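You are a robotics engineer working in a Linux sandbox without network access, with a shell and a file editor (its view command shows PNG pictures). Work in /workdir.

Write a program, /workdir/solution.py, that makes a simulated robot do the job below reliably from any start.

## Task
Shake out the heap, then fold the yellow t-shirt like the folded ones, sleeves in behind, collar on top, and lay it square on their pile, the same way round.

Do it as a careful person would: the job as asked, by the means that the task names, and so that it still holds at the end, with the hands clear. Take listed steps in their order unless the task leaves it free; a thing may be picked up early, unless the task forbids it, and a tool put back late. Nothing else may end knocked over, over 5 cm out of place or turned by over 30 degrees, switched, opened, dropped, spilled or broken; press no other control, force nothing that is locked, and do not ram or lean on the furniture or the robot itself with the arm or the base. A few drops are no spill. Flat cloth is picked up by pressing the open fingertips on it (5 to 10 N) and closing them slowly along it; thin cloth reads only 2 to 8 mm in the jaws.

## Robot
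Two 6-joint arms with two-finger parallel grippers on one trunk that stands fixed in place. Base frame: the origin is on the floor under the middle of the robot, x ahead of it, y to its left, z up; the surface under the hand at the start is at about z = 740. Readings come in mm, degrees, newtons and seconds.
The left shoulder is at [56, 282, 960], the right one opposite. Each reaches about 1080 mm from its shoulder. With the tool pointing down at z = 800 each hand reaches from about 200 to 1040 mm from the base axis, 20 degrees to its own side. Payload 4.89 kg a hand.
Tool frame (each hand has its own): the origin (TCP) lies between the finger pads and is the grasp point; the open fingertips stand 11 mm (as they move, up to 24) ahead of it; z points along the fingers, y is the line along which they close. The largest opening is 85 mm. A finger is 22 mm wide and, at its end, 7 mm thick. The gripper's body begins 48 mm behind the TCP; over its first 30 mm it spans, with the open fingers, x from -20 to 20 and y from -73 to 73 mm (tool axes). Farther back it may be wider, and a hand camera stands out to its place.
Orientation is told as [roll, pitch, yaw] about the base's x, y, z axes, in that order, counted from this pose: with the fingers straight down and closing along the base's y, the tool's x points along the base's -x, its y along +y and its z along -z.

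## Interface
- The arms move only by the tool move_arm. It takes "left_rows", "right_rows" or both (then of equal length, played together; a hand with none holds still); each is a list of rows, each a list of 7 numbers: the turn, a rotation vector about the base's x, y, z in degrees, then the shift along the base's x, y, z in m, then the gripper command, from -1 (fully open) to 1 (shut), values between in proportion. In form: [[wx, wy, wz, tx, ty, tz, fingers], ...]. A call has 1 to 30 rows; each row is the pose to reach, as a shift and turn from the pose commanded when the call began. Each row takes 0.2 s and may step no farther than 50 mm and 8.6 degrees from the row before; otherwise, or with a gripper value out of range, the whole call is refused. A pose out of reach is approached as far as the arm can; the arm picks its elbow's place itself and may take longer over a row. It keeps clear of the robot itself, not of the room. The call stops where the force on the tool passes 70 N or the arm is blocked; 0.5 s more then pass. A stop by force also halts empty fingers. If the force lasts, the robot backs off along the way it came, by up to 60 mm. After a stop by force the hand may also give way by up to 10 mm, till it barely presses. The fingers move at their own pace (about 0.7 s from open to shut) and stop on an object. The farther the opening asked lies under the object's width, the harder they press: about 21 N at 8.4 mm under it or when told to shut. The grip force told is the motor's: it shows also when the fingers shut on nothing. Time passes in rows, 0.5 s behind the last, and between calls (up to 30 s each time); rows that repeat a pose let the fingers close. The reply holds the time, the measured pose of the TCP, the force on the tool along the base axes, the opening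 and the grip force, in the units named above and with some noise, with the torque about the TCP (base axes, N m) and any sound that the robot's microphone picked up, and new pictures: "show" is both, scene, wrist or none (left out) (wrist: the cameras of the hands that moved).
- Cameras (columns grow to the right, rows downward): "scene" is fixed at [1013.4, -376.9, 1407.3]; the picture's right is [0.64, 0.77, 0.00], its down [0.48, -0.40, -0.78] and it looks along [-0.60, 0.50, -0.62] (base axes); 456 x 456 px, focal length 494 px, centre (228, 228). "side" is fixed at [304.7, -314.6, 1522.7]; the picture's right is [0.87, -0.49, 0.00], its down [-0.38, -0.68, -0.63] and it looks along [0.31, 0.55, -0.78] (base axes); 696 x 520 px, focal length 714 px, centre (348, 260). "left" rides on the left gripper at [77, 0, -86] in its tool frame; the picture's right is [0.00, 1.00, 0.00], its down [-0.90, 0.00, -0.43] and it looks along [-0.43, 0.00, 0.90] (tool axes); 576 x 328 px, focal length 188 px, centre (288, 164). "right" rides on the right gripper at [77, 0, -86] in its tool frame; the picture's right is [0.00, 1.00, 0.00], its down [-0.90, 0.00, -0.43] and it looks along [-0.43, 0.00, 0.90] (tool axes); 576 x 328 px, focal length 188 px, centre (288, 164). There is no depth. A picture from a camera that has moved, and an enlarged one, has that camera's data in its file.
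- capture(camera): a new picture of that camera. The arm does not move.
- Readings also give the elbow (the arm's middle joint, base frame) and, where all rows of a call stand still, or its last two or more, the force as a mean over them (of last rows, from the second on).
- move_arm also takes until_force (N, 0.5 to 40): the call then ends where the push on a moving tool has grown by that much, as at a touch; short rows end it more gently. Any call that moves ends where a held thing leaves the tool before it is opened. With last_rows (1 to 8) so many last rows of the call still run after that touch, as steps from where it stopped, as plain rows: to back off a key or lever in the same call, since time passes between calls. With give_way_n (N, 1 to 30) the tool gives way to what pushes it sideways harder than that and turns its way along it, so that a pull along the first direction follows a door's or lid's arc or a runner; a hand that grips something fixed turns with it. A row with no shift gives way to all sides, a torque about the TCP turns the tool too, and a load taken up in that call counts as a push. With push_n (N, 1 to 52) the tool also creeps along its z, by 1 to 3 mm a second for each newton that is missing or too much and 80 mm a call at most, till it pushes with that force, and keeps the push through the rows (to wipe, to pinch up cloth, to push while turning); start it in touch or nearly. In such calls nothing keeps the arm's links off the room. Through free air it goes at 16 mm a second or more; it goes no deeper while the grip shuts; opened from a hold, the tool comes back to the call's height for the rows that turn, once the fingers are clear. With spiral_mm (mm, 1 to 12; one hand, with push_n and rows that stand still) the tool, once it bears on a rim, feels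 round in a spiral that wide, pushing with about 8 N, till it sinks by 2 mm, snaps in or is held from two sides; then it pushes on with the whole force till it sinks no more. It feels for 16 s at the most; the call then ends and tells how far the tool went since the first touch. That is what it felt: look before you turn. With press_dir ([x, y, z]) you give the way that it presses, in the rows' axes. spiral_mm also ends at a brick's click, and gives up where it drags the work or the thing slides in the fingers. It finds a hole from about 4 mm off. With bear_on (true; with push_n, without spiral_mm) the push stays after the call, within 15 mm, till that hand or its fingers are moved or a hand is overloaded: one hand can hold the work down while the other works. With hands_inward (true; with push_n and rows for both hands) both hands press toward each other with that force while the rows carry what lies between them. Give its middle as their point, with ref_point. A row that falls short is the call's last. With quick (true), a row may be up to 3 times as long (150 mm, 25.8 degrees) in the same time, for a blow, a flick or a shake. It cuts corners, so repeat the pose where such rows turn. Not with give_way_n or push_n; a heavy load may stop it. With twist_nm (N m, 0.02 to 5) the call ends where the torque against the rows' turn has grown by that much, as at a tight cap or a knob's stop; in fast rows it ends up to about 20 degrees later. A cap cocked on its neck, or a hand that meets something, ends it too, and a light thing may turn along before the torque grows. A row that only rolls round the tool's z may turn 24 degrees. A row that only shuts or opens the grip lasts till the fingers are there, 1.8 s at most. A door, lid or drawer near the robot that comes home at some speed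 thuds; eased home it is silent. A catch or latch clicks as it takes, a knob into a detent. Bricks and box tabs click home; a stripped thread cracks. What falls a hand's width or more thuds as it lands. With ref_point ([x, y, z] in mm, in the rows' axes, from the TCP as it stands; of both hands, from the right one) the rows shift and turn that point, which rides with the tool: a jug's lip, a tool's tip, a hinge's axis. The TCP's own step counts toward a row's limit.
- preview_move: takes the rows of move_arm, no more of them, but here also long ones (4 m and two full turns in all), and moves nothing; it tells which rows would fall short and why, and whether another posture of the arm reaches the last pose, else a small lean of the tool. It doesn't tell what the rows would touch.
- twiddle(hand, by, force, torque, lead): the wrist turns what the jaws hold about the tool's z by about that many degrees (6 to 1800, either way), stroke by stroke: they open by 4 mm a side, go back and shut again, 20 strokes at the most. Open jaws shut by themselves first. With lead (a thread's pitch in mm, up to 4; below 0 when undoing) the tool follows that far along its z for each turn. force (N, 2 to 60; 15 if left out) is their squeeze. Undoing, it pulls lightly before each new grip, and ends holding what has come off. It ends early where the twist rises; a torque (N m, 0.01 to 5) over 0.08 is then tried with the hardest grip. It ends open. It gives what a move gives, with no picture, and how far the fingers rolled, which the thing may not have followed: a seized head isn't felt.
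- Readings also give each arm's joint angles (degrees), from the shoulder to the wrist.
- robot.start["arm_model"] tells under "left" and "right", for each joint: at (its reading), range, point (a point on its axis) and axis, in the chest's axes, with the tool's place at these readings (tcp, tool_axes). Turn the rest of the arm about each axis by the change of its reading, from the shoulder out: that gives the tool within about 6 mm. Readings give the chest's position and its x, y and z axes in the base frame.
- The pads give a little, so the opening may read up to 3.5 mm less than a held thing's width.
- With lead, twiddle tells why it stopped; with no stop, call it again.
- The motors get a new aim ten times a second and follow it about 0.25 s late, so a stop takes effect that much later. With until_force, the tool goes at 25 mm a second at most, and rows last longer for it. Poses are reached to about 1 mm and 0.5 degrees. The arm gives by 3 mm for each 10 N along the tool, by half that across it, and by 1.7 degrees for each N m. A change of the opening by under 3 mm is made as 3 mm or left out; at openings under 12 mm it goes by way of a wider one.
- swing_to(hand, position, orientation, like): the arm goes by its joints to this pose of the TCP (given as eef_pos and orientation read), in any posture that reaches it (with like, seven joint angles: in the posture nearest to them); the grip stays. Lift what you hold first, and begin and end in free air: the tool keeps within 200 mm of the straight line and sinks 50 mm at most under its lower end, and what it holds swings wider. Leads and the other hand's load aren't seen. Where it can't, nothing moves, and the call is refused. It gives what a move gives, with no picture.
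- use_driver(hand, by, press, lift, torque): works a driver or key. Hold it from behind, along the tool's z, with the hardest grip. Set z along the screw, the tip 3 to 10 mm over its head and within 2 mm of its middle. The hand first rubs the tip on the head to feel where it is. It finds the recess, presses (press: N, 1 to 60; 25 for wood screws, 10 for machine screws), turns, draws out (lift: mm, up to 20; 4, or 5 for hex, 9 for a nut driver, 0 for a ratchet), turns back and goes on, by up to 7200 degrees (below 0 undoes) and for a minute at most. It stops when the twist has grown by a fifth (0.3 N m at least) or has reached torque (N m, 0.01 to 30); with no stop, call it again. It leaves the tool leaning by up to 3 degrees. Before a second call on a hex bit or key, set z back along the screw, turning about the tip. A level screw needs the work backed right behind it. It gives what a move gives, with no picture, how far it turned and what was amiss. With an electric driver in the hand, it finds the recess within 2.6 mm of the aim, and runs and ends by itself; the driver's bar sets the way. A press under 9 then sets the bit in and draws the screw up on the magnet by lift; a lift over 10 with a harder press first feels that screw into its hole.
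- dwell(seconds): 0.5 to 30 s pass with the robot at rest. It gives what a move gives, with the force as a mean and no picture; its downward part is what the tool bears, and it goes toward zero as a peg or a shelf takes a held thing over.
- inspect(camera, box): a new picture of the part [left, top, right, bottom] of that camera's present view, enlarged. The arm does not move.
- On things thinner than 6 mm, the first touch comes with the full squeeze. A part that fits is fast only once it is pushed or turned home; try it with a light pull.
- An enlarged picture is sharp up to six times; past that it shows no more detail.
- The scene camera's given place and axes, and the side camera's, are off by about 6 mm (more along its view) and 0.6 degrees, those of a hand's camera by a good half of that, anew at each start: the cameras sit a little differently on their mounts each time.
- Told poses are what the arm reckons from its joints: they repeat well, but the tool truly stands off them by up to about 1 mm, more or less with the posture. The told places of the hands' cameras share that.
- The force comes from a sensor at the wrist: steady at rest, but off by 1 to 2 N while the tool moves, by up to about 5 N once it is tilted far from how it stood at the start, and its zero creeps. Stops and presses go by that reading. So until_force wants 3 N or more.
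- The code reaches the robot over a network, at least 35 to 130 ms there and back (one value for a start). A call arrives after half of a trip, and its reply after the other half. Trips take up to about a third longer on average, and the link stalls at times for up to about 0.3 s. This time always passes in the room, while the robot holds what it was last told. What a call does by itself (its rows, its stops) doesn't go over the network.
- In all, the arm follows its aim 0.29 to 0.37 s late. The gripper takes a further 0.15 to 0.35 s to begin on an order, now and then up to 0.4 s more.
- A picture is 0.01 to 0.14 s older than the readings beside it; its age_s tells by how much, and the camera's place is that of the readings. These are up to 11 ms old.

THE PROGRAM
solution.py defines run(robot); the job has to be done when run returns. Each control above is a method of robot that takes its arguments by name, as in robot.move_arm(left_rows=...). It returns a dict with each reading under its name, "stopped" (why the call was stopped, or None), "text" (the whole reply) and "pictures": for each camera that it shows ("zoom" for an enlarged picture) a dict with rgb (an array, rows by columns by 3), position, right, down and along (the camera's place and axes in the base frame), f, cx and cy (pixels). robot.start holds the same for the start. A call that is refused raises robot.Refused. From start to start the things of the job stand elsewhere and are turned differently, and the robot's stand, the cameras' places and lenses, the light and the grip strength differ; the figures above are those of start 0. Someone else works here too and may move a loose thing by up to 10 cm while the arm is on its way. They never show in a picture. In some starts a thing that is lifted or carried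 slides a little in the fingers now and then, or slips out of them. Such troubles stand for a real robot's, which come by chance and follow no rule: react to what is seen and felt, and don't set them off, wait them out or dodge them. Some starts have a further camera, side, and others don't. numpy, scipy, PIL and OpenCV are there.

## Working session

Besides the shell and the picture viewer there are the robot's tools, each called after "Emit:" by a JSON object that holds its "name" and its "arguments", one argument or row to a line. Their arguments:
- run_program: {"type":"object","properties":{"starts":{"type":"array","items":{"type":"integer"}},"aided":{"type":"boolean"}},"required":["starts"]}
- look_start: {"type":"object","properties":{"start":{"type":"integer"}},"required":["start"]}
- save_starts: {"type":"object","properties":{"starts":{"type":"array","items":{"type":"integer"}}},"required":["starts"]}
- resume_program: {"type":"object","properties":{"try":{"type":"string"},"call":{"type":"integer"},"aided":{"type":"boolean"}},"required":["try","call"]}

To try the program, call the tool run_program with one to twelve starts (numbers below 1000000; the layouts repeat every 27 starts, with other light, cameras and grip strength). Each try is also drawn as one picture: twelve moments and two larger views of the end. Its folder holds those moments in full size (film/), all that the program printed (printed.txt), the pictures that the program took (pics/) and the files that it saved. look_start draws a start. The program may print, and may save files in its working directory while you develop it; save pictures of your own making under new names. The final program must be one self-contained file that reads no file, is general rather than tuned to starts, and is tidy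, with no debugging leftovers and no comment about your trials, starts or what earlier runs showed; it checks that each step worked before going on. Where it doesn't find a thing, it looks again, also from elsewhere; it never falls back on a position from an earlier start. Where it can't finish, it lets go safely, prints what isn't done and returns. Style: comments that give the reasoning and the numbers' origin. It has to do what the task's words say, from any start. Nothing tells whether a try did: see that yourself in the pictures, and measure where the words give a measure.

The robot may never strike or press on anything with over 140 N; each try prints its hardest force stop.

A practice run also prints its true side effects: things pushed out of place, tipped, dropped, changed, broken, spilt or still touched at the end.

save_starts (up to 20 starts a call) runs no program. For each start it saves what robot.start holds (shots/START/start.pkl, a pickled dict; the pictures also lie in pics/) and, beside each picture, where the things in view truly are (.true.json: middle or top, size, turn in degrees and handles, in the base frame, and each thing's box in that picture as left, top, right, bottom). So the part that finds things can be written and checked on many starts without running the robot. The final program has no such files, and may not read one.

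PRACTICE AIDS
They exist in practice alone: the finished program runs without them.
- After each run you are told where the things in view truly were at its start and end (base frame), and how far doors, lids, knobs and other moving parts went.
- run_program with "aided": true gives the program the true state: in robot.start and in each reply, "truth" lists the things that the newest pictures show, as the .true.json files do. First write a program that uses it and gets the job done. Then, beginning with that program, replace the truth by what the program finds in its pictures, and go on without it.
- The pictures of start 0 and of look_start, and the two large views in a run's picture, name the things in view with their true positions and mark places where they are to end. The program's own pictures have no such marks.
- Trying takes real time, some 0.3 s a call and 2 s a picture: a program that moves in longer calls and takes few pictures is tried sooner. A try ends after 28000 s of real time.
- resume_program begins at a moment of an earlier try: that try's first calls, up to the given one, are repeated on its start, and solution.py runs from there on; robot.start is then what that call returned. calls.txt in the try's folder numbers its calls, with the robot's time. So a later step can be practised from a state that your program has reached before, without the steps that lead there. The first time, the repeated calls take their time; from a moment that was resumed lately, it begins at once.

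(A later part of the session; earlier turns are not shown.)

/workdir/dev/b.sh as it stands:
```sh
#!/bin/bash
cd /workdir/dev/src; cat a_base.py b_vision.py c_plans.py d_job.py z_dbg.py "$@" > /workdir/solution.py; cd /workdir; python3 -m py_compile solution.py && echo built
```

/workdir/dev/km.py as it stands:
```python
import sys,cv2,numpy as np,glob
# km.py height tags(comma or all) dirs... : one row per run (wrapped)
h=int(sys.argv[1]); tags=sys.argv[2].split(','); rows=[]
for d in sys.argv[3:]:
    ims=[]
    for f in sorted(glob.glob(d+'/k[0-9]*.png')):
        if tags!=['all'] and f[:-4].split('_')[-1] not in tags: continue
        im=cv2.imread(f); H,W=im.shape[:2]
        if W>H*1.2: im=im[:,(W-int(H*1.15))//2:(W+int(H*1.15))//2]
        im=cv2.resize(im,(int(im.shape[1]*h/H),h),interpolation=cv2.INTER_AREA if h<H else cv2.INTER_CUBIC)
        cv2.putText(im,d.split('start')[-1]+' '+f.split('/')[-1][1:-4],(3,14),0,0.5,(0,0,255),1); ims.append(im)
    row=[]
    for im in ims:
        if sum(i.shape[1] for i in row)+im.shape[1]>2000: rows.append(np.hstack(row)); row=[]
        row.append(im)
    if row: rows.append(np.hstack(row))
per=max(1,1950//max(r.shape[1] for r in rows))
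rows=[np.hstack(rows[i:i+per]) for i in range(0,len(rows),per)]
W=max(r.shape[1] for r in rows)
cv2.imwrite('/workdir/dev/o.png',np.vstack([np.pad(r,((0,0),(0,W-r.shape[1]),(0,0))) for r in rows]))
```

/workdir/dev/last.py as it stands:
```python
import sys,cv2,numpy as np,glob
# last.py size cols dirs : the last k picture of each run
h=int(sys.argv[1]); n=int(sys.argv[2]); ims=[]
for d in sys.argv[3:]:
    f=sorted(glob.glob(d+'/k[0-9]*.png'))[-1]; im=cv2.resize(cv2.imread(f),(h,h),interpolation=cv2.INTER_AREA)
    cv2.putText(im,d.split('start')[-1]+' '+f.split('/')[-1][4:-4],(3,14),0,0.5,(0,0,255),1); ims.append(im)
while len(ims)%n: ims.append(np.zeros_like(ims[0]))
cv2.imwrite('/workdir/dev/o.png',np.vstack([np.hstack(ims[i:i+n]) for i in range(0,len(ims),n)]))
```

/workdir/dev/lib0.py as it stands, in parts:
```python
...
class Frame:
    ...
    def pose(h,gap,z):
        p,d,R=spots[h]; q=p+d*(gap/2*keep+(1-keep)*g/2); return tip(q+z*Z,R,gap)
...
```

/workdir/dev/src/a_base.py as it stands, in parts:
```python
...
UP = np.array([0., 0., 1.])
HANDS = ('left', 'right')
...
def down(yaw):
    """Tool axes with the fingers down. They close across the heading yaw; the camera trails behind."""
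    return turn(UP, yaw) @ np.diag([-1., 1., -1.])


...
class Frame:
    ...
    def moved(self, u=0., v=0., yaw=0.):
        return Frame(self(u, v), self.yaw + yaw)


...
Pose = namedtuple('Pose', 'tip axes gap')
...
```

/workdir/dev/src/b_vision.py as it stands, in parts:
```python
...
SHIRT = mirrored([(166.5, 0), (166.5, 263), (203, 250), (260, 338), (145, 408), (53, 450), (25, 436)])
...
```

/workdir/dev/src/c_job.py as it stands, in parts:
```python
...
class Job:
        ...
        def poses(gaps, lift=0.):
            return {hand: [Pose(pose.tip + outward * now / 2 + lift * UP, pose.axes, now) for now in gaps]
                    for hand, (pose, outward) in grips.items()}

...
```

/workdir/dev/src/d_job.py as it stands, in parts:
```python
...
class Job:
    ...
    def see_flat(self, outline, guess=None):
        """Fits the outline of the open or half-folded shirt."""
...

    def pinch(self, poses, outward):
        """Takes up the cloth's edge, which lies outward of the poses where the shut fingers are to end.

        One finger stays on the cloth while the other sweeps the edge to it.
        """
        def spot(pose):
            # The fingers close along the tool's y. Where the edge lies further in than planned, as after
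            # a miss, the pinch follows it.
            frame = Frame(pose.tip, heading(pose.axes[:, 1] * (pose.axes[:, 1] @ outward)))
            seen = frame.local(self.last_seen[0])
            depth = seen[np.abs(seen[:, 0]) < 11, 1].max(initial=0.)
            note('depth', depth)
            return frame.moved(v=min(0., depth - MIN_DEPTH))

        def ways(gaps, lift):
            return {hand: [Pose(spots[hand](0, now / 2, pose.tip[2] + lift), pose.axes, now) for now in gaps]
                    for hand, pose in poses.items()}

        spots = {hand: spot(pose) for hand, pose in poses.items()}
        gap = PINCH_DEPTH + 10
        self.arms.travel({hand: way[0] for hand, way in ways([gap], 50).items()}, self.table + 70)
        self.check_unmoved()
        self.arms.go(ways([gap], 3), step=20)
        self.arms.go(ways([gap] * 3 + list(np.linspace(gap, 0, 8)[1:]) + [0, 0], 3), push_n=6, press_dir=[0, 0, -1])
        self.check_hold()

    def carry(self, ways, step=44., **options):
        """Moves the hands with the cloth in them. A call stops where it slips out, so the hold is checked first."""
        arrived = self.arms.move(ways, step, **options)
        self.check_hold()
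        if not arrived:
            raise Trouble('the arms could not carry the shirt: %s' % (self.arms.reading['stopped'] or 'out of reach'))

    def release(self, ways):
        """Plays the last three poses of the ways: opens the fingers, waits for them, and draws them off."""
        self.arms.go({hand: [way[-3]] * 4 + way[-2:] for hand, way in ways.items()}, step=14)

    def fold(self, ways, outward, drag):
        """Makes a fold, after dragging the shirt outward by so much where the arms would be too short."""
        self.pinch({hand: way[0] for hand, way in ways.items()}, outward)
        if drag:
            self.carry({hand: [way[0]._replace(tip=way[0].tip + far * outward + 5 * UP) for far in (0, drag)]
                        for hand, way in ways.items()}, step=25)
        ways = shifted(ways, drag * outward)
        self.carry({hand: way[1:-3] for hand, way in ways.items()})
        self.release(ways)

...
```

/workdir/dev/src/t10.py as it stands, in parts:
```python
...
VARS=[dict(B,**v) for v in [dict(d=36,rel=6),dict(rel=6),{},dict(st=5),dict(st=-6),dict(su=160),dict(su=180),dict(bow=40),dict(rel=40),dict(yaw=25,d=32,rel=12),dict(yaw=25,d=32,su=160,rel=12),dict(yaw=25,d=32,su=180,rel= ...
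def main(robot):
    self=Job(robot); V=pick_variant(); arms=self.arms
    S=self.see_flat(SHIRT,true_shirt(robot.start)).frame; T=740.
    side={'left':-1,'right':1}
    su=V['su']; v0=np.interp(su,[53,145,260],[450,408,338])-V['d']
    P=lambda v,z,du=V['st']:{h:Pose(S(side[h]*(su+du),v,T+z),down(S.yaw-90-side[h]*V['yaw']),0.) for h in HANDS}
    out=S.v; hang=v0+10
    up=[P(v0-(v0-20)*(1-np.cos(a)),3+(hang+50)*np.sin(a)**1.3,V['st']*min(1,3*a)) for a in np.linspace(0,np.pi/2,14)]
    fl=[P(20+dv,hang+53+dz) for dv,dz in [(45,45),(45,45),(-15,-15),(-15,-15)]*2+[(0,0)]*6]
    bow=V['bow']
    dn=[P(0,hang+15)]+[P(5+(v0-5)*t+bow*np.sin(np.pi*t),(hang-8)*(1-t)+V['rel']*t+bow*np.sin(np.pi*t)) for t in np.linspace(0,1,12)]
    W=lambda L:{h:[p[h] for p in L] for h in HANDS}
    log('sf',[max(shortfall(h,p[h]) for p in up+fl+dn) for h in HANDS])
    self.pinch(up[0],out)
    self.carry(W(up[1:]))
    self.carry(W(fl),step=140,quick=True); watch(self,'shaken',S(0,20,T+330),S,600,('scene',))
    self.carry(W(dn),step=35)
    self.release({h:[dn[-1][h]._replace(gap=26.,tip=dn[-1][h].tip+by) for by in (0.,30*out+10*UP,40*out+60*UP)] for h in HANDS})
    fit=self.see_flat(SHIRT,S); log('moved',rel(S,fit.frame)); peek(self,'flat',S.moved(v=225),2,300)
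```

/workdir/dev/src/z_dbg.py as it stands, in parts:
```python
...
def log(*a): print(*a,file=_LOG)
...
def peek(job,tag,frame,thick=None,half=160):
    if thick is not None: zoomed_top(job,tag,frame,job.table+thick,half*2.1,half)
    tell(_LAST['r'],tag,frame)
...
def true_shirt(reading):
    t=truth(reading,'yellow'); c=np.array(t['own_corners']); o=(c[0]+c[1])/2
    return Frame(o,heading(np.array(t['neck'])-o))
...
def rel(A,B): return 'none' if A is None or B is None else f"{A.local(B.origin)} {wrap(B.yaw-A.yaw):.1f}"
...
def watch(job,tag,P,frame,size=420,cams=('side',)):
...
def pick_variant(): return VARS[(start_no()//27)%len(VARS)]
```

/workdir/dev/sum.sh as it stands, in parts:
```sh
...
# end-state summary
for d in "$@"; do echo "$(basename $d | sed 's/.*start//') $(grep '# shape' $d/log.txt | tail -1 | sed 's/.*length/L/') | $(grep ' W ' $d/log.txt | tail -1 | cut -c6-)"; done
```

View /workdir/dev/o.png

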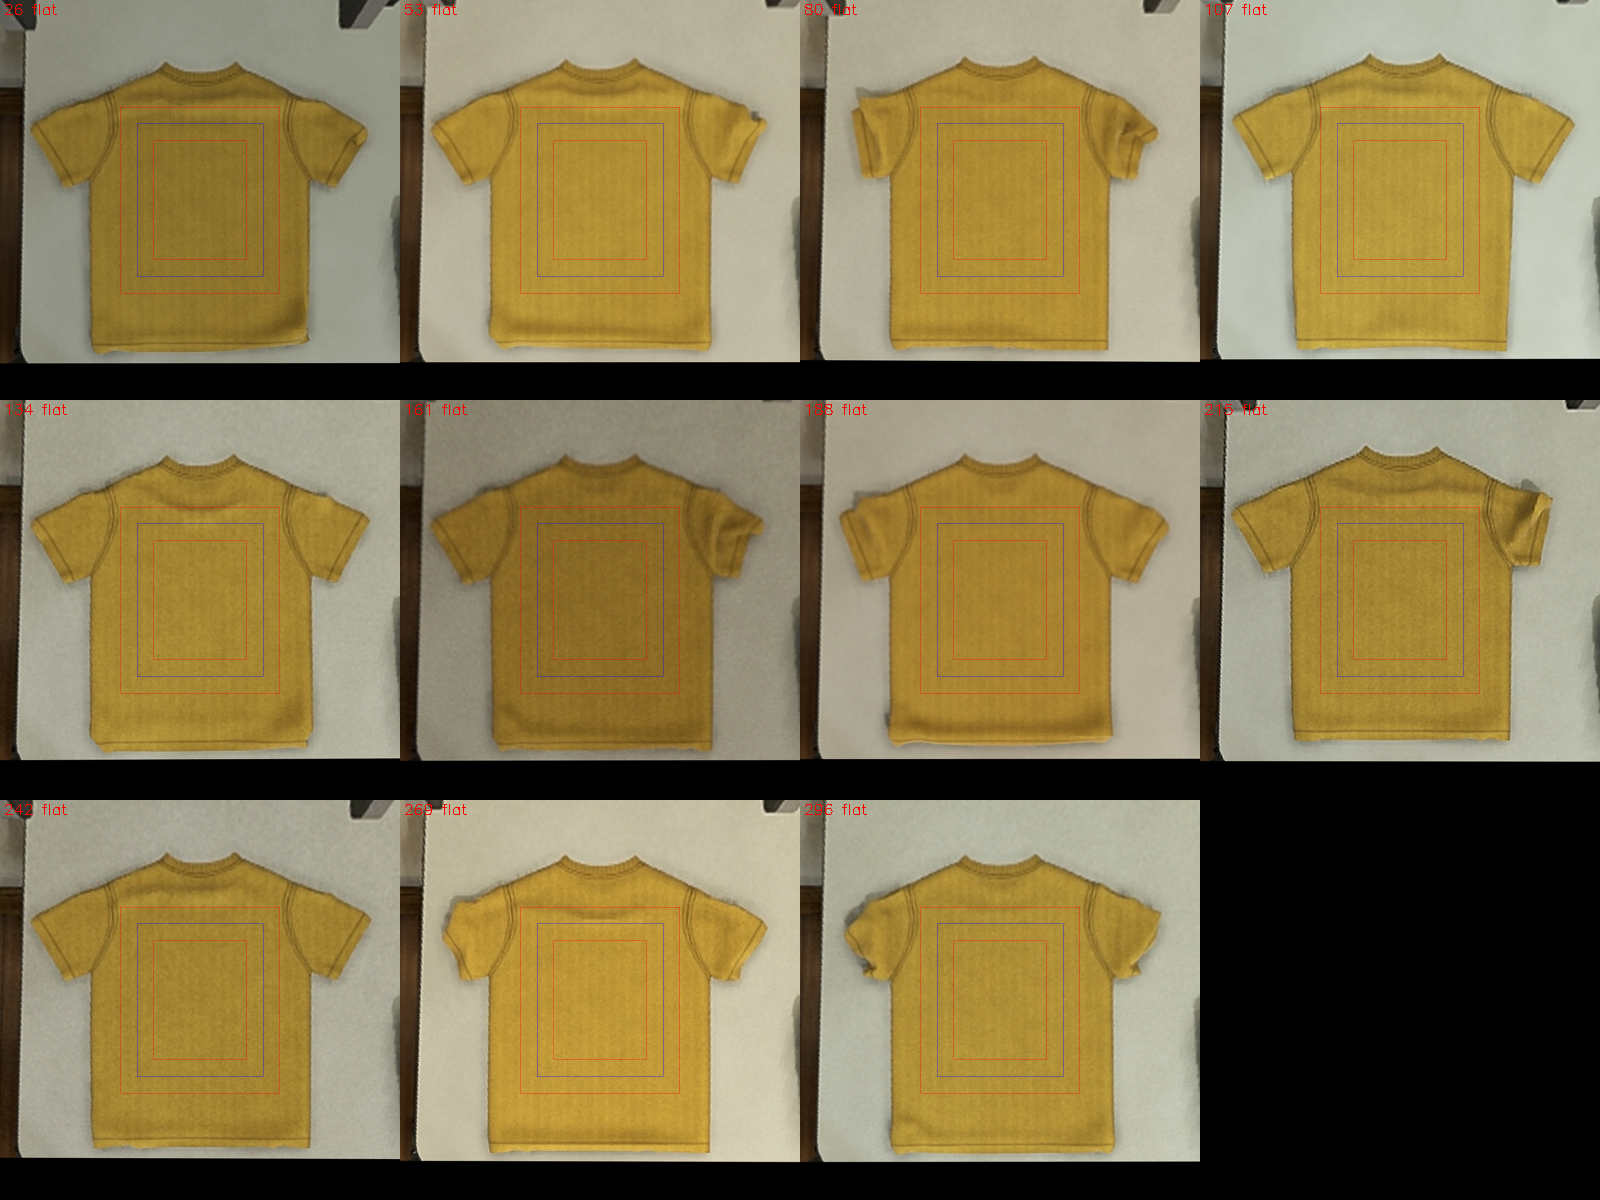

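```bash
cd /workdir; python3 - <<'E'
p='dev/src/t10.py'; s=open(p).read()
a=s.index("VARS="); b=s.index("def main")
s=s[:a]+"VARS=[dict(B,su=su,rel=r,st=st) for su in (170,182,194) for r in (45,70) for st in (0,4)]\n"+s[b:]
s=s.replace("(hang-8)*(1-t)+V['rel']*t","(hang-8)*(1-t)+V['rel']*t").replace("dn=[P(0,hang+15)]+[P(5+(v0-5)*t","v1=v0-0.25*(V['rel']-30)\n    dn=[P(0,hang+15)]+[P(5+(v1-5)*t")
s=s.replace("; watch(self,'shaken',S(0,20,T+330),S,600,('scene',))","")
open(p,'w').write(s)
print([27*k+l for k,l in enumerate([8,21,15,12,6,19,23,5,18,20,16,2])])
E
dev/b.sh t10.py
```

```text
[8, 48, 69, 93, 114, 154, 185, 194, 234, 263, 286, 299]
built
```

Emit:
{"name": "run_program", "arguments": {
  "starts": [8,48,69,93,114,154,185,194,234,263,286,299],
  "aided": true
}}

```text
start 8: the program ran to its end; ended at 29 s after 10 calls; force stops 0; side effects: none; picture: runs/033_start8/film.png
truly, at the start (base frame, mm): yellow t-shirt middle [653.0, -30.0, 742.0], its own corners (two of the hem, then the upper outer ends) [[606.0, -312.0, 742.0], [371.0, -75.0, 742.0], [556.0, 229.0, 743.0], [912.0, -129.0, 743.0]], the middle of its top edge [797.0, 112.0, 742.0], 100% lying open; folded green t-shirt middle [898.0, -391.0, 771.0], turned -49.0 degrees; folded blue t-shirt middle [914.0, -393.0, 750.0], turned -52.0 degrees
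truly, at the end (base frame, mm): yellow t-shirt middle [655.0, -28.0, 744.0], its own corners (two of the hem, then the upper outer ends) [[616.0, -300.0, 741.0], [388.0, -70.0, 742.0], [556.0, 212.0, 749.0], [882.0, -124.0, 754.0]], the middle of its top edge [795.0, 112.0, 742.0], 99% lying open; folded green t-shirt middle [898.0, -391.0, 771.0], turned -49.0 degrees; folded blue t-shirt middle [914.0, -393.0, 750.0], turned -52.0 degrees
EXC Trouble('an arm did not get where it was sent: out of reach')

start 48: the program ran to its end; ended at 34 s after 13 calls; force stops 0; side effects: none; picture: runs/033_start48/film.png
truly, at the start (base frame, mm): yellow t-shirt middle [550.0, -62.0, 742.0], its own corners (two of the hem, then the upper outer ends) [[510.0, -345.0, 742.0], [270.0, -114.0, 742.0], [447.0, 195.0, 743.0], [812.0, -154.0, 743.0]], the middle of its top edge [690.0, 84.0, 742.0], 100% lying open; folded green t-shirt middle [767.0, -416.0, 771.0], turned -52.0 degrees; folded blue t-shirt middle [784.0, -421.0, 750.0], turned -54.0 degrees
truly, at the end (base frame, mm): yellow t-shirt middle [554.0, -63.0, 744.0], its own corners (two of the hem, then the upper outer ends) [[509.0, -338.0, 746.0], [282.0, -115.0, 743.0], [457.0, 188.0, 741.0], [797.0, -138.0, 749.0]], the middle of its top edge [692.0, 78.0, 742.0], 99% lying open

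start 69: the program ran to its end; ended at 35 s after 13 calls; force stops 0; side effects: none; picture: runs/033_start69/film.png
truly, at the start (base frame, mm): yellow t-shirt middle [658.0, -86.0, 742.0], its own corners (two of the hem, then the upper outer ends) [[608.0, -367.0, 742.0], [376.0, -129.0, 742.0], [564.0, 175.0, 743.0], [916.0, -187.0, 743.0]], the middle of its top edge [803.0, 55.0, 742.0], 100% lying open
truly, at the end (base frame, mm): yellow t-shirt middle [663.0, -79.0, 743.0], its own corners (two of the hem, then the upper outer ends) [[613.0, -358.0, 742.0], [385.0, -127.0, 744.0], [596.0, 175.0, 744.0], [919.0, -168.0, 745.0]], the middle of its top edge [802.0, 60.0, 742.0], 100% lying open

start 93: the program ran to its end; ended at 29 s after 10 calls; force stops 0; side effects: none; picture: runs/033_start93/film.png
truly, at the start (base frame, mm): yellow t-shirt middle [671.0, -33.0, 742.0], its own corners (two of the hem, then the upper outer ends) [[621.0, -314.0, 742.0], [389.0, -75.0, 742.0], [578.0, 228.0, 743.0], [929.0, -135.0, 743.0]], the middle of its top edge [817.0, 108.0, 742.0], 100% lying open
truly, at the end (base frame, mm): yellow t-shirt middle [686.0, -30.0, 743.0], its own corners (two of the hem, then the upper outer ends) [[621.0, -303.0, 742.0], [406.0, -65.0, 742.0], [607.0, 230.0, 746.0], [934.0, -103.0, 742.0]], the middle of its top edge [832.0, 100.0, 742.0], 100% lying open; folded green t-shirt middle [882.0, -359.0, 771.0], turned -59.0 degrees; folded blue t-shirt middle [896.0, -362.0, 750.0], turned -61.0 degrees
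EXC Trouble('an arm did not get where it was sent: out of reach')

start 114: the program ran to its end; ended at 35 s after 13 calls; force stops 0; side effects: none; picture: runs/033_start114/film.png
truly, at the start (base frame, mm): yellow t-shirt middle [656.0, -30.0, 742.0], its own corners (two of the hem, then the upper outer ends) [[606.0, -311.0, 742.0], [374.0, -73.0, 742.0], [562.0, 230.0, 743.0], [914.0, -131.0, 743.0]], the middle of its top edge [801.0, 111.0, 742.0], 100% lying open; folded green t-shirt middle [893.0, -380.0, 771.0], turned -38.0 degrees; folded blue t-shirt middle [904.0, -371.0, 750.0], turned -40.0 degrees
truly, at the end (base frame, mm): yellow t-shirt middle [657.0, -29.0, 743.0], its own corners (two of the hem, then the upper outer ends) [[607.0, -305.0, 745.0], [382.0, -72.0, 742.0], [569.0, 231.0, 745.0], [912.0, -125.0, 748.0]], the middle of its top edge [797.0, 106.0, 742.0], 100% lying open

start 154: the program ran to its end; ended at 32 s after 13 calls; force stops 0; side effects: none; picture: runs/033_start154/film.png
truly, at the start (base frame, mm): yellow t-shirt middle [608.0, 2.0, 742.0], its own corners (two of the hem, then the upper outer ends) [[530.0, -273.0, 742.0], [323.0, -12.0, 742.0], [541.0, 270.0, 743.0], [855.0, -125.0, 743.0]], the middle of its top edge [767.0, 128.0, 742.0], 100% lying open; folded green t-shirt middle [786.0, -419.0, 771.0], turned -56.0 degrees; folded blue t-shirt middle [801.0, -423.0, 750.0], turned -59.0 degrees
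truly, at the end (base frame, mm): yellow t-shirt middle [610.0, 3.0, 743.0], its own corners (two of the hem, then the upper outer ends) [[530.0, -266.0, 744.0], [330.0, -14.0, 744.0], [550.0, 270.0, 744.0], [855.0, -119.0, 746.0]], the middle of its top edge [763.0, 123.0, 742.0], 100% lying open

start 185: the program ran to its end; ended at 34 s after 13 calls; force stops 0; side effects: none; picture: runs/033_start185/film.png
truly, at the start (base frame, mm): yellow t-shirt middle [635.0, -119.0, 742.0], its own corners (two of the hem, then the upper outer ends) [[574.0, -398.0, 742.0], [351.0, -151.0, 742.0], [551.0, 145.0, 743.0], [889.0, -230.0, 743.0]], the middle of its top edge [785.0, 16.0, 742.0], 100% lying open
truly, at the end (base frame, mm): yellow t-shirt middle [640.0, -119.0, 744.0], its own corners (two of the hem, then the upper outer ends) [[575.0, -390.0, 742.0], [363.0, -148.0, 742.0], [571.0, 146.0, 745.0], [892.0, -221.0, 744.0]], the middle of its top edge [781.0, -6.0, 742.0], 98% lying open

start 194: the program ran to its end; ended at 32 s after 10 calls; force stops 0; side effects: none; picture: runs/033_start194/film.png
truly, at the start (base frame, mm): yellow t-shirt middle [631.0, 20.0, 742.0], its own corners (two of the hem, then the upper outer ends) [[607.0, -264.0, 742.0], [354.0, -48.0, 742.0], [513.0, 271.0, 743.0], [897.0, -57.0, 743.0]], the middle of its top edge [762.0, 174.0, 742.0], 100% lying open; folded green t-shirt middle [876.0, -352.0, 771.0], turned -45.0 degrees; folded blue t-shirt middle [890.0, -350.0, 750.0], turned -47.0 degrees
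truly, at the end (base frame, mm): yellow t-shirt middle [639.0, 20.0, 746.0], its own corners (two of the hem, then the upper outer ends) [[614.0, -256.0, 742.0], [367.0, -35.0, 745.0], [549.0, 276.0, 741.0], [903.0, -38.0, 743.0]], the middle of its top edge [747.0, 132.0, 742.0], 92% lying open; folded green t-shirt middle [876.0, -352.0, 771.0], turned -45.0 degrees; folded blue t-shirt middle [890.0, -350.0, 750.0], turned -47.0 degrees
EXC Trouble('an arm did not get where it was sent: out of reach')

start 234: the program ran to its end; ended at 35 s after 13 calls; force stops 0; side effects: none; picture: runs/033_start234/film.png
truly, at the start (base frame, mm): yellow t-shirt middle [620.0, -117.0, 742.0], its own corners (two of the hem, then the upper outer ends) [[560.0, -397.0, 742.0], [336.0, -150.0, 742.0], [535.0, 146.0, 743.0], [874.0, -227.0, 743.0]], the middle of its top edge [770.0, 19.0, 742.0], 100% lying open; folded green t-shirt middle [876.0, -505.0, 771.0], turned -35.0 degrees; folded blue t-shirt middle [885.0, -495.0, 750.0], turned -38.0 degrees
truly, at the end (base frame, mm): yellow t-shirt middle [619.0, -118.0, 744.0], its own corners (two of the hem, then the upper outer ends) [[560.0, -391.0, 744.0], [344.0, -151.0, 742.0], [543.0, 146.0, 743.0], [874.0, -219.0, 742.0]], the middle of its top edge [742.0, -6.0, 742.0], 97% lying open

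start 263: the program ran to its end; ended at 31 s after 10 calls; force stops 0; side effects: none; picture: runs/033_start263/film.png
truly, at the start (base frame, mm): yellow t-shirt middle [625.0, 52.0, 742.0], its own corners (two of the hem, then the upper outer ends) [[576.0, -229.0, 742.0], [343.0, 10.0, 742.0], [531.0, 313.0, 743.0], [884.0, -48.0, 743.0]], the middle of its top edge [770.0, 194.0, 742.0], 100% lying open; folded green t-shirt middle [843.0, -354.0, 771.0], turned -42.0 degrees; folded blue t-shirt middle [856.0, -349.0, 750.0], turned -45.0 degrees
truly, at the end (base frame, mm): yellow t-shirt middle [627.0, 50.0, 745.0], its own corners (two of the hem, then the upper outer ends) [[579.0, -226.0, 742.0], [352.0, 7.0, 744.0], [541.0, 311.0, 744.0], [886.0, -44.0, 743.0]], the middle of its top edge [755.0, 167.0, 742.0], 96% lying open; folded green t-shirt middle [843.0, -354.0, 771.0], turned -42.0 degrees; folded blue t-shirt middle [856.0, -349.0, 750.0], turned -45.0 degrees
EXC Trouble('an arm did not get where it was sent: out of reach')

start 286: the program ran to its end; ended at 34 s after 13 calls; force stops 0; side effects: none; picture: runs/033_start286/film.png
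truly, at the start (base frame, mm): yellow t-shirt middle [650.0, -88.0, 742.0], its own corners (two of the hem, then the upper outer ends) [[585.0, -366.0, 742.0], [366.0, -115.0, 742.0], [570.0, 178.0, 743.0], [902.0, -202.0, 743.0]], the middle of its top edge [802.0, 46.0, 742.0], 100% lying open
truly, at the end (base frame, mm): yellow t-shirt middle [653.0, -86.0, 746.0], its own corners (two of the hem, then the upper outer ends) [[590.0, -356.0, 743.0], [379.0, -113.0, 742.0], [593.0, 178.0, 743.0], [908.0, -188.0, 743.0]], the middle of its top edge [772.0, 14.0, 742.0], 93% lying open

start 299: the program ran to its end; ended at 33 s after 13 calls; force stops 0; side effects: none; picture: runs/033_start299/film.png
truly, at the start (base frame, mm): yellow t-shirt middle [574.0, -29.0, 742.0], its own corners (two of the hem, then the upper outer ends) [[562.0, -314.0, 742.0], [300.0, -109.0, 742.0], [446.0, 217.0, 743.0], [843.0, -94.0, 743.0]], the middle of its top edge [699.0, 131.0, 742.0], 100% lying open; folded green t-shirt middle [793.0, -417.0, 771.0], turned -30.0 degrees; folded blue t-shirt middle [801.0, -406.0, 750.0], turned -33.0 degrees
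truly, at the end (base frame, mm): yellow t-shirt middle [571.0, -24.0, 746.0], its own corners (two of the hem, then the upper outer ends) [[572.0, -301.0, 742.0], [308.0, -102.0, 744.0], [458.0, 225.0, 741.0], [837.0, -62.0, 742.0]], the middle of its top edge [659.0, 99.0, 742.0], 90% lying open
```

```bash
cd /workdir; for s in 8 48 69 93 114 154 185 194 234 263 286 299; do echo $s $(head -1 runs/033_start$s/log.txt | tr -d "'" | cut -c5-40) $(grep -h "^sf" runs/033_start$s/log.txt | sed 's/np.float64//g; s/\.[0-9]*//g') $(grep -h "# shirt" runs/033_start$s/log.txt | tail -1 | sed 's/.*share/share/') $(grep -h "W flat" runs/033_start$s/log.txt | sed 's/box.*//; s/W flat//'); done; python3 dev/last.py 330 4 runs/033_start{48,69,114,154,185,234,286,299}
```

```text
8 {su: 170, d: 28, rel: 45, st: 0, bow sf [(-110), (-20)] share=0.97 cover=0.97 error=2.43) True
48 {su: 170, d: 28, rel: 45, st: 4, bow sf [(-129), (-124)] share=0.67 cover=0.62 error=5.81) True hem [156, -225, 746] [-162, -220, 743] slv [-244, 120, 741] [227, 118, 749] neck [2, 202, 742] top 771.0
69 {su: 170, d: 28, rel: 70, st: 0, bow sf [(-82), (-44)] share=0.79 cover=0.72 error=5.02) True hem [165, -216, 742] [-159, -219, 744] slv [-229, 143, 744] [242, 136, 745] neck [-3, 210, 742] top 765.0
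93 {su: 170, d: 28, rel: 70, st: 4, bow sf [(-106), (-9)] share=1.00 cover=1.00 error=1.40) True
114 {su: 182, d: 28, rel: 45, st: 0, bow sf [(-128), (-26)] share=0.81 cover=0.75 error=4.75) True hem [166, -221, 745] [-158, -222, 742] slv [-247, 123, 745] [247, 123, 748] neck [1, 200, 742] top 758.0
154 {su: 182, d: 28, rel: 45, st: 4, bow sf [(-179), (-71)] share=0.81 cover=0.75 error=5.07) True hem [167, -223, 744] [-155, -221, 744] slv [-239, 128, 744] [255, 123, 746] neck [9, 202, 742] top 755.0
185 {su: 182, d: 28, rel: 70, st: 0, bow sf [(-92), (-83)] share=0.79 cover=0.73 error=5.84) True hem [165, -221, 742] [-157, -217, 742] slv [-237, 134, 745] [251, 128, 744] neck [17, 189, 742] top 772.0
194 {su: 182, d: 28, rel: 70, st: 4, bow sf [(-151), (-21)] share=1.00 cover=1.00 error=1.51) True
234 {su: 194, d: 28, rel: 45, st: 0, bow sf [(-110), (-99)] share=0.82 cover=0.77 error=3.83) True hem [164, -221, 744] [-159, -219, 742] slv [-245, 128, 743] [248, 127, 742] neck [1, 173, 742] top 774.0
263 {su: 194, d: 28, rel: 45, st: 4, bow sf [(-192), (-24)] share=1.00 cover=1.00 error=1.96) True
286 {su: 194, d: 28, rel: 70, st: 0, bow sf [(-115), (-60)] share=0.78 cover=0.71 error=5.18) True hem [159, -217, 743] [-163, -214, 742] slv [-239, 140, 743] [244, 133, 743] neck [2, 165, 742] top 779.0
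299 {su: 194, d: 28, rel: 70, st: 4, bow sf [(-155), (-92)] share=0.76 cover=0.68 error=5.45) True hem [170, -204, 742] [-161, -210, 744] slv [-245, 139, 741] [230, 148, 742] neck [-9, 165, 742] top 779.0
```

View /workdir/dev/o.png

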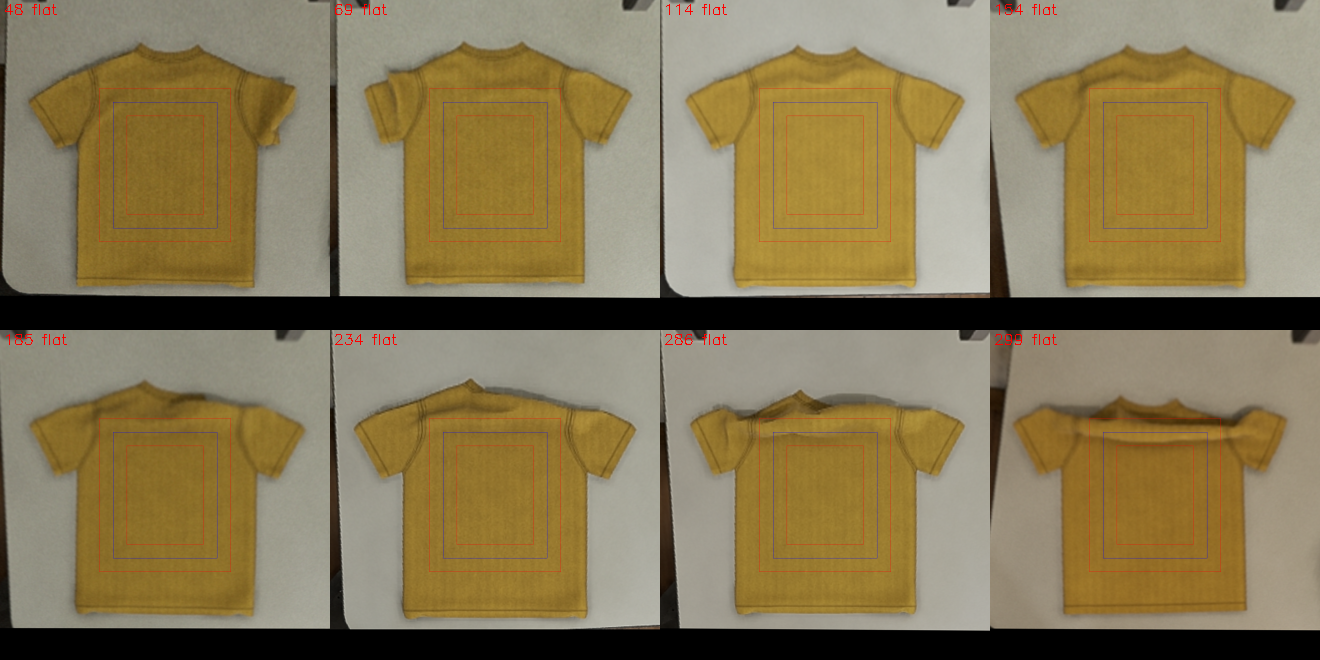

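```bash
cd /workdir; python3 - <<'E'
p='dev/src/d_job.py'; s=open(p).read()
s=s.replace("(pose.axes[:, 1] @ outward)))","(pose.axes[:, 1] @ (pose.tip - middle))))")
s=s.replace("        spots = {hand: spot(pose) for hand, pose in poses.items()}\n","        middle = np.r_[self.last_seen[0].mean(0), 0.]\n        spots = {hand: spot(pose) for hand, pose in poses.items()}\n")
s=s.replace("def pinch(self, poses, outward):","def pinch(self, poses):").replace("for hand, way in ways.items()}, outward)","for hand, way in ways.items()})")
open(p,'w').write(s)
E
cat > dev/src/t11.py <<'E'
B=dict(p='side',h=230,k=0.95,rel=8,st=4,fl='v')
VARS=[dict(B,**v) for v in [{},dict(p='hem'),dict(h=280),dict(rel=20),dict(fl='d'),dict(st=10,rel=14),dict(p='hem',rel=20),dict(h=200,k=1.0,fl='d',st=8)]]
def main(robot):
    self=Job(robot); V=pick_variant(); arms=self.arms
    S=self.see_flat(SHIRT,true_shirt(robot.start)).frame; T=740.
    side={'left':-1,'right':1}; h=V['h']
    if V['p']=='side': su,v0,ax=132.5,25,down(S.yaw); out={k:side[k]*S.u for k in HANDS}; st=V['st']
    else: su,v0,ax=140,30,down(S.yaw-90); out={k:-S.v for k in HANDS}; st=0
    P=lambda v,z,du=0:{k:Pose(S(side[k]*(su+du),v,T+z),ax,0.) for k in HANDS}
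    line=lambda z:v0+V['k']*(np.hypot(z,60)-60)*h/(np.hypot(h,60)-60)
    up=[P(line(z),3+z) for z in np.linspace(0,h,9)]
    F={'v':[(0,-80),(0,-80),(0,0),(0,0)],'d':[(-50,-70),(-50,-70),(0,0),(0,0)]}[V['fl']]
    fl=[P(line(h)+dv,h+3+dz) for dv,dz in F*3+[(0,0)]*2]
    dn=[P(line(z)-10*(1-z/h),V['rel']+z*(1-V['rel']/h),st*(1-z/h)) for z in np.linspace(h,0,9)]
    W=lambda L:{k:[p[k] for p in L] for k in HANDS}
    self.pinch(up[0])
    self.carry(W(up[1:]))
    self.carry(W(fl),step=140,quick=True); watch(self,'shaken',S(0,225,T+100),S,700,('scene',))
    self.carry(W(dn),step=35)
    self.release({k:[dn[-1][k]._replace(gap=30.,tip=dn[-1][k].tip+by) for by in (0.,30*out[k]+10*UP,40*out[k]+60*UP)] for k in HANDS})
    fit=self.see_flat(SHIRT,S); log('moved',rel(S,fit.frame)); peek(self,'flat',S.moved(v=225),2,300)
E
dev/b.sh t11.py
```

```text
built
```

Emit:
{"name": "run_program", "arguments": {
  "starts": [26,53,80,107,134,161,188,215],
  "aided": true
}}

```text
start 26: the program ran to its end; ended at 29 s after 15 calls; force stops 0; side effects: none; picture: runs/034_start26/film.png
truly, at the start (base frame, mm): yellow t-shirt middle [588.0, 11.0, 742.0], its own corners (two of the hem, then the upper outer ends) [[549.0, -272.0, 742.0], [307.0, -43.0, 742.0], [484.0, 268.0, 743.0], [850.0, -80.0, 743.0]], the middle of its top edge [727.0, 158.0, 742.0], 100% lying open; folded green t-shirt middle [786.0, -349.0, 771.0], turned -42.0 degrees; folded blue t-shirt middle [799.0, -344.0, 750.0], turned -44.0 degrees
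truly, at the end (base frame, mm): yellow t-shirt middle [581.0, 4.0, 742.0], its own corners (two of the hem, then the upper outer ends) [[537.0, -269.0, 742.0], [305.0, -51.0, 743.0], [477.0, 260.0, 742.0], [841.0, -89.0, 742.0]], the middle of its top edge [721.0, 150.0, 742.0], 100% lying open

start 53: the program ran to its end; ended at 29 s after 15 calls; force stops 0; side effects: none; picture: runs/034_start53/film.png
truly, at the start (base frame, mm): yellow t-shirt middle [588.0, 11.0, 742.0], its own corners (two of the hem, then the upper outer ends) [[549.0, -272.0, 742.0], [307.0, -43.0, 742.0], [484.0, 268.0, 743.0], [850.0, -80.0, 743.0]], the middle of its top edge [727.0, 158.0, 742.0], 100% lying open; folded green t-shirt middle [786.0, -349.0, 771.0], turned -42.0 degrees; folded blue t-shirt middle [799.0, -344.0, 750.0], turned -44.0 degrees
truly, at the end (base frame, mm): yellow t-shirt middle [582.0, 4.0, 743.0], its own corners (two of the hem, then the upper outer ends) [[546.0, -267.0, 743.0], [314.0, -56.0, 742.0], [478.0, 261.0, 742.0], [843.0, -86.0, 742.0]], the middle of its top edge [720.0, 151.0, 742.0], 100% lying open

start 80: the program ran to its end; ended at 32 s after 15 calls; force stops 0; side effects: none; picture: runs/034_start80/film.png
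truly, at the start (base frame, mm): yellow t-shirt middle [588.0, 11.0, 742.0], its own corners (two of the hem, then the upper outer ends) [[549.0, -272.0, 742.0], [307.0, -43.0, 742.0], [484.0, 268.0, 743.0], [850.0, -80.0, 743.0]], the middle of its top edge [727.0, 158.0, 742.0], 100% lying open; folded green t-shirt middle [786.0, -349.0, 771.0], turned -42.0 degrees; folded blue t-shirt middle [799.0, -344.0, 750.0], turned -44.0 degrees
truly, at the end (base frame, mm): yellow t-shirt middle [579.0, 3.0, 742.0], its own corners (two of the hem, then the upper outer ends) [[539.0, -273.0, 744.0], [320.0, -61.0, 742.0], [475.0, 258.0, 741.0], [837.0, -90.0, 741.0]], the middle of its top edge [718.0, 149.0, 742.0], 100% lying open

start 107: the program ran to its end; ended at 30 s after 17 calls; force stops 0; side effects: none; picture: runs/034_start107/film.png
truly, at the start (base frame, mm): yellow t-shirt middle [588.0, 11.0, 742.0], its own corners (two of the hem, then the upper outer ends) [[549.0, -272.0, 742.0], [307.0, -43.0, 742.0], [484.0, 268.0, 743.0], [850.0, -80.0, 743.0]], the middle of its top edge [727.0, 158.0, 742.0], 100% lying open; folded green t-shirt middle [786.0, -349.0, 771.0], turned -42.0 degrees; folded blue t-shirt middle [799.0, -344.0, 750.0], turned -44.0 degrees
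truly, at the end (base frame, mm): yellow t-shirt middle [580.0, -1.0, 742.0], its own corners (two of the hem, then the upper outer ends) [[534.0, -271.0, 745.0], [304.0, -56.0, 742.0], [477.0, 255.0, 742.0], [839.0, -95.0, 741.0]], the middle of its top edge [720.0, 144.0, 742.0], 100% lying open

start 134: the program ran to its end; ended at 28 s after 15 calls; force stops 0; side effects: none; picture: runs/034_start134/film.png
truly, at the start (base frame, mm): yellow t-shirt middle [588.0, 11.0, 742.0], its own corners (two of the hem, then the upper outer ends) [[549.0, -272.0, 742.0], [307.0, -43.0, 742.0], [484.0, 268.0, 743.0], [850.0, -80.0, 743.0]], the middle of its top edge [727.0, 158.0, 742.0], 100% lying open; folded green t-shirt middle [786.0, -349.0, 771.0], turned -42.0 degrees; folded blue t-shirt middle [799.0, -344.0, 750.0], turned -44.0 degrees
truly, at the end (base frame, mm): yellow t-shirt middle [579.0, 4.0, 742.0], its own corners (two of the hem, then the upper outer ends) [[537.0, -270.0, 746.0], [303.0, -51.0, 744.0], [474.0, 260.0, 742.0], [840.0, -87.0, 742.0]], the middle of its top edge [718.0, 151.0, 742.0], 100% lying open

start 161: the program ran to its end; ended at 32 s after 17 calls; force stops 0; side effects: none; picture: runs/034_start161/film.png
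truly, at the start (base frame, mm): yellow t-shirt middle [588.0, 11.0, 742.0], its own corners (two of the hem, then the upper outer ends) [[549.0, -272.0, 742.0], [307.0, -43.0, 742.0], [484.0, 268.0, 743.0], [850.0, -80.0, 743.0]], the middle of its top edge [727.0, 158.0, 742.0], 100% lying open; folded green t-shirt middle [786.0, -349.0, 771.0], turned -42.0 degrees; folded blue t-shirt middle [799.0, -344.0, 750.0], turned -44.0 degrees
truly, at the end (base frame, mm): yellow t-shirt middle [576.0, -1.0, 743.0], its own corners (two of the hem, then the upper outer ends) [[530.0, -266.0, 745.0], [311.0, -59.0, 752.0], [469.0, 253.0, 742.0], [837.0, -89.0, 742.0]], the middle of its top edge [714.0, 147.0, 742.0], 100% lying open

start 188: the program ran to its end; ended at 28 s after 15 calls; force stops 0; side effects: none; picture: runs/034_start188/film.png
truly, at the start (base frame, mm): yellow t-shirt middle [588.0, 11.0, 742.0], its own corners (two of the hem, then the upper outer ends) [[549.0, -272.0, 742.0], [307.0, -43.0, 742.0], [484.0, 268.0, 743.0], [850.0, -80.0, 743.0]], the middle of its top edge [727.0, 158.0, 742.0], 100% lying open; folded green t-shirt middle [786.0, -349.0, 771.0], turned -42.0 degrees; folded blue t-shirt middle [799.0, -344.0, 750.0], turned -44.0 degrees
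truly, at the end (base frame, mm): yellow t-shirt middle [581.0, 3.0, 743.0], its own corners (two of the hem, then the upper outer ends) [[544.0, -273.0, 744.0], [312.0, -55.0, 750.0], [478.0, 260.0, 742.0], [843.0, -87.0, 742.0]], the middle of its top edge [721.0, 149.0, 742.0], 100% lying open

start 215: the program ran to its end; ended at 28 s after 15 calls; force stops 0; side effects: none; picture: runs/034_start215/film.png
truly, at the start (base frame, mm): yellow t-shirt middle [588.0, 11.0, 742.0], its own corners (two of the hem, then the upper outer ends) [[549.0, -272.0, 742.0], [307.0, -43.0, 742.0], [484.0, 268.0, 743.0], [850.0, -80.0, 743.0]], the middle of its top edge [727.0, 158.0, 742.0], 100% lying open; folded green t-shirt middle [786.0, -349.0, 771.0], turned -42.0 degrees; folded blue t-shirt middle [799.0, -344.0, 750.0], turned -44.0 degrees
truly, at the end (base frame, mm): yellow t-shirt middle [579.0, 4.0, 742.0], its own corners (two of the hem, then the upper outer ends) [[542.0, -272.0, 745.0], [304.0, -51.0, 742.0], [473.0, 259.0, 742.0], [841.0, -86.0, 742.0]], the middle of its top edge [718.0, 151.0, 742.0], 100% lying open
```

```bash
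cd /workdir; for s in 26 53 80 107 134 161 188 215; do echo $s $(grep -h "# shirt" runs/034_start$s/log.txt | tail -1 | sed 's/.*share/share/') $(grep -h "W flat" runs/034_start$s/log.txt | sed 's/box.*//; s/W flat//'); done; python3 dev/km.py 320 all runs/034_start{26,53,80,107,134,161,188,215}
```

```text
26 share=0.97 cover=0.96 error=3.80) True hem [161, -229, 742] [-157, -230, 743] slv [-246, 114, 742] [258, 111, 742] neck [7, 202, 742] top 754.0
53 share=0.97 cover=0.96 error=3.86) True hem [157, -226, 743] [-156, -234, 742] slv [-257, 109, 742] [247, 111, 742] neck [-6, 197, 742] top 755.0
80 share=0.75 cover=0.74 error=4.85) True hem [161, -235, 744] [-144, -231, 742] slv [-250, 107, 741] [252, 103, 741] neck [1, 195, 742] top 754.0
107 share=1.00 cover=1.00 error=2.47) True hem [157, -233, 745] [-158, -236, 742] slv [-247, 109, 742] [257, 104, 741] neck [6, 196, 742] top 756.0
134 share=1.00 cover=0.99 error=2.33) True hem [157, -230, 746] [-164, -235, 744] slv [-257, 108, 742] [248, 113, 742] neck [-5, 199, 742] top 751.0
161 share=0.92 cover=0.92 error=4.07) True hem [150, -233, 745] [-151, -234, 752] slv [-251, 101, 742] [251, 106, 742] neck [-1, 193, 742] top 762.0
188 share=0.99 cover=0.98 error=2.90) True hem [162, -233, 744] [-156, -237, 750] slv [-254, 106, 742] [249, 108, 742] neck [-2, 194, 742] top 759.0
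215 share=1.00 cover=1.00 error=2.61) True hem [157, -231, 745] [-168, -234, 742] slv [-257, 108, 742] [247, 109, 742] neck [-5, 197, 742] top 752.0
```

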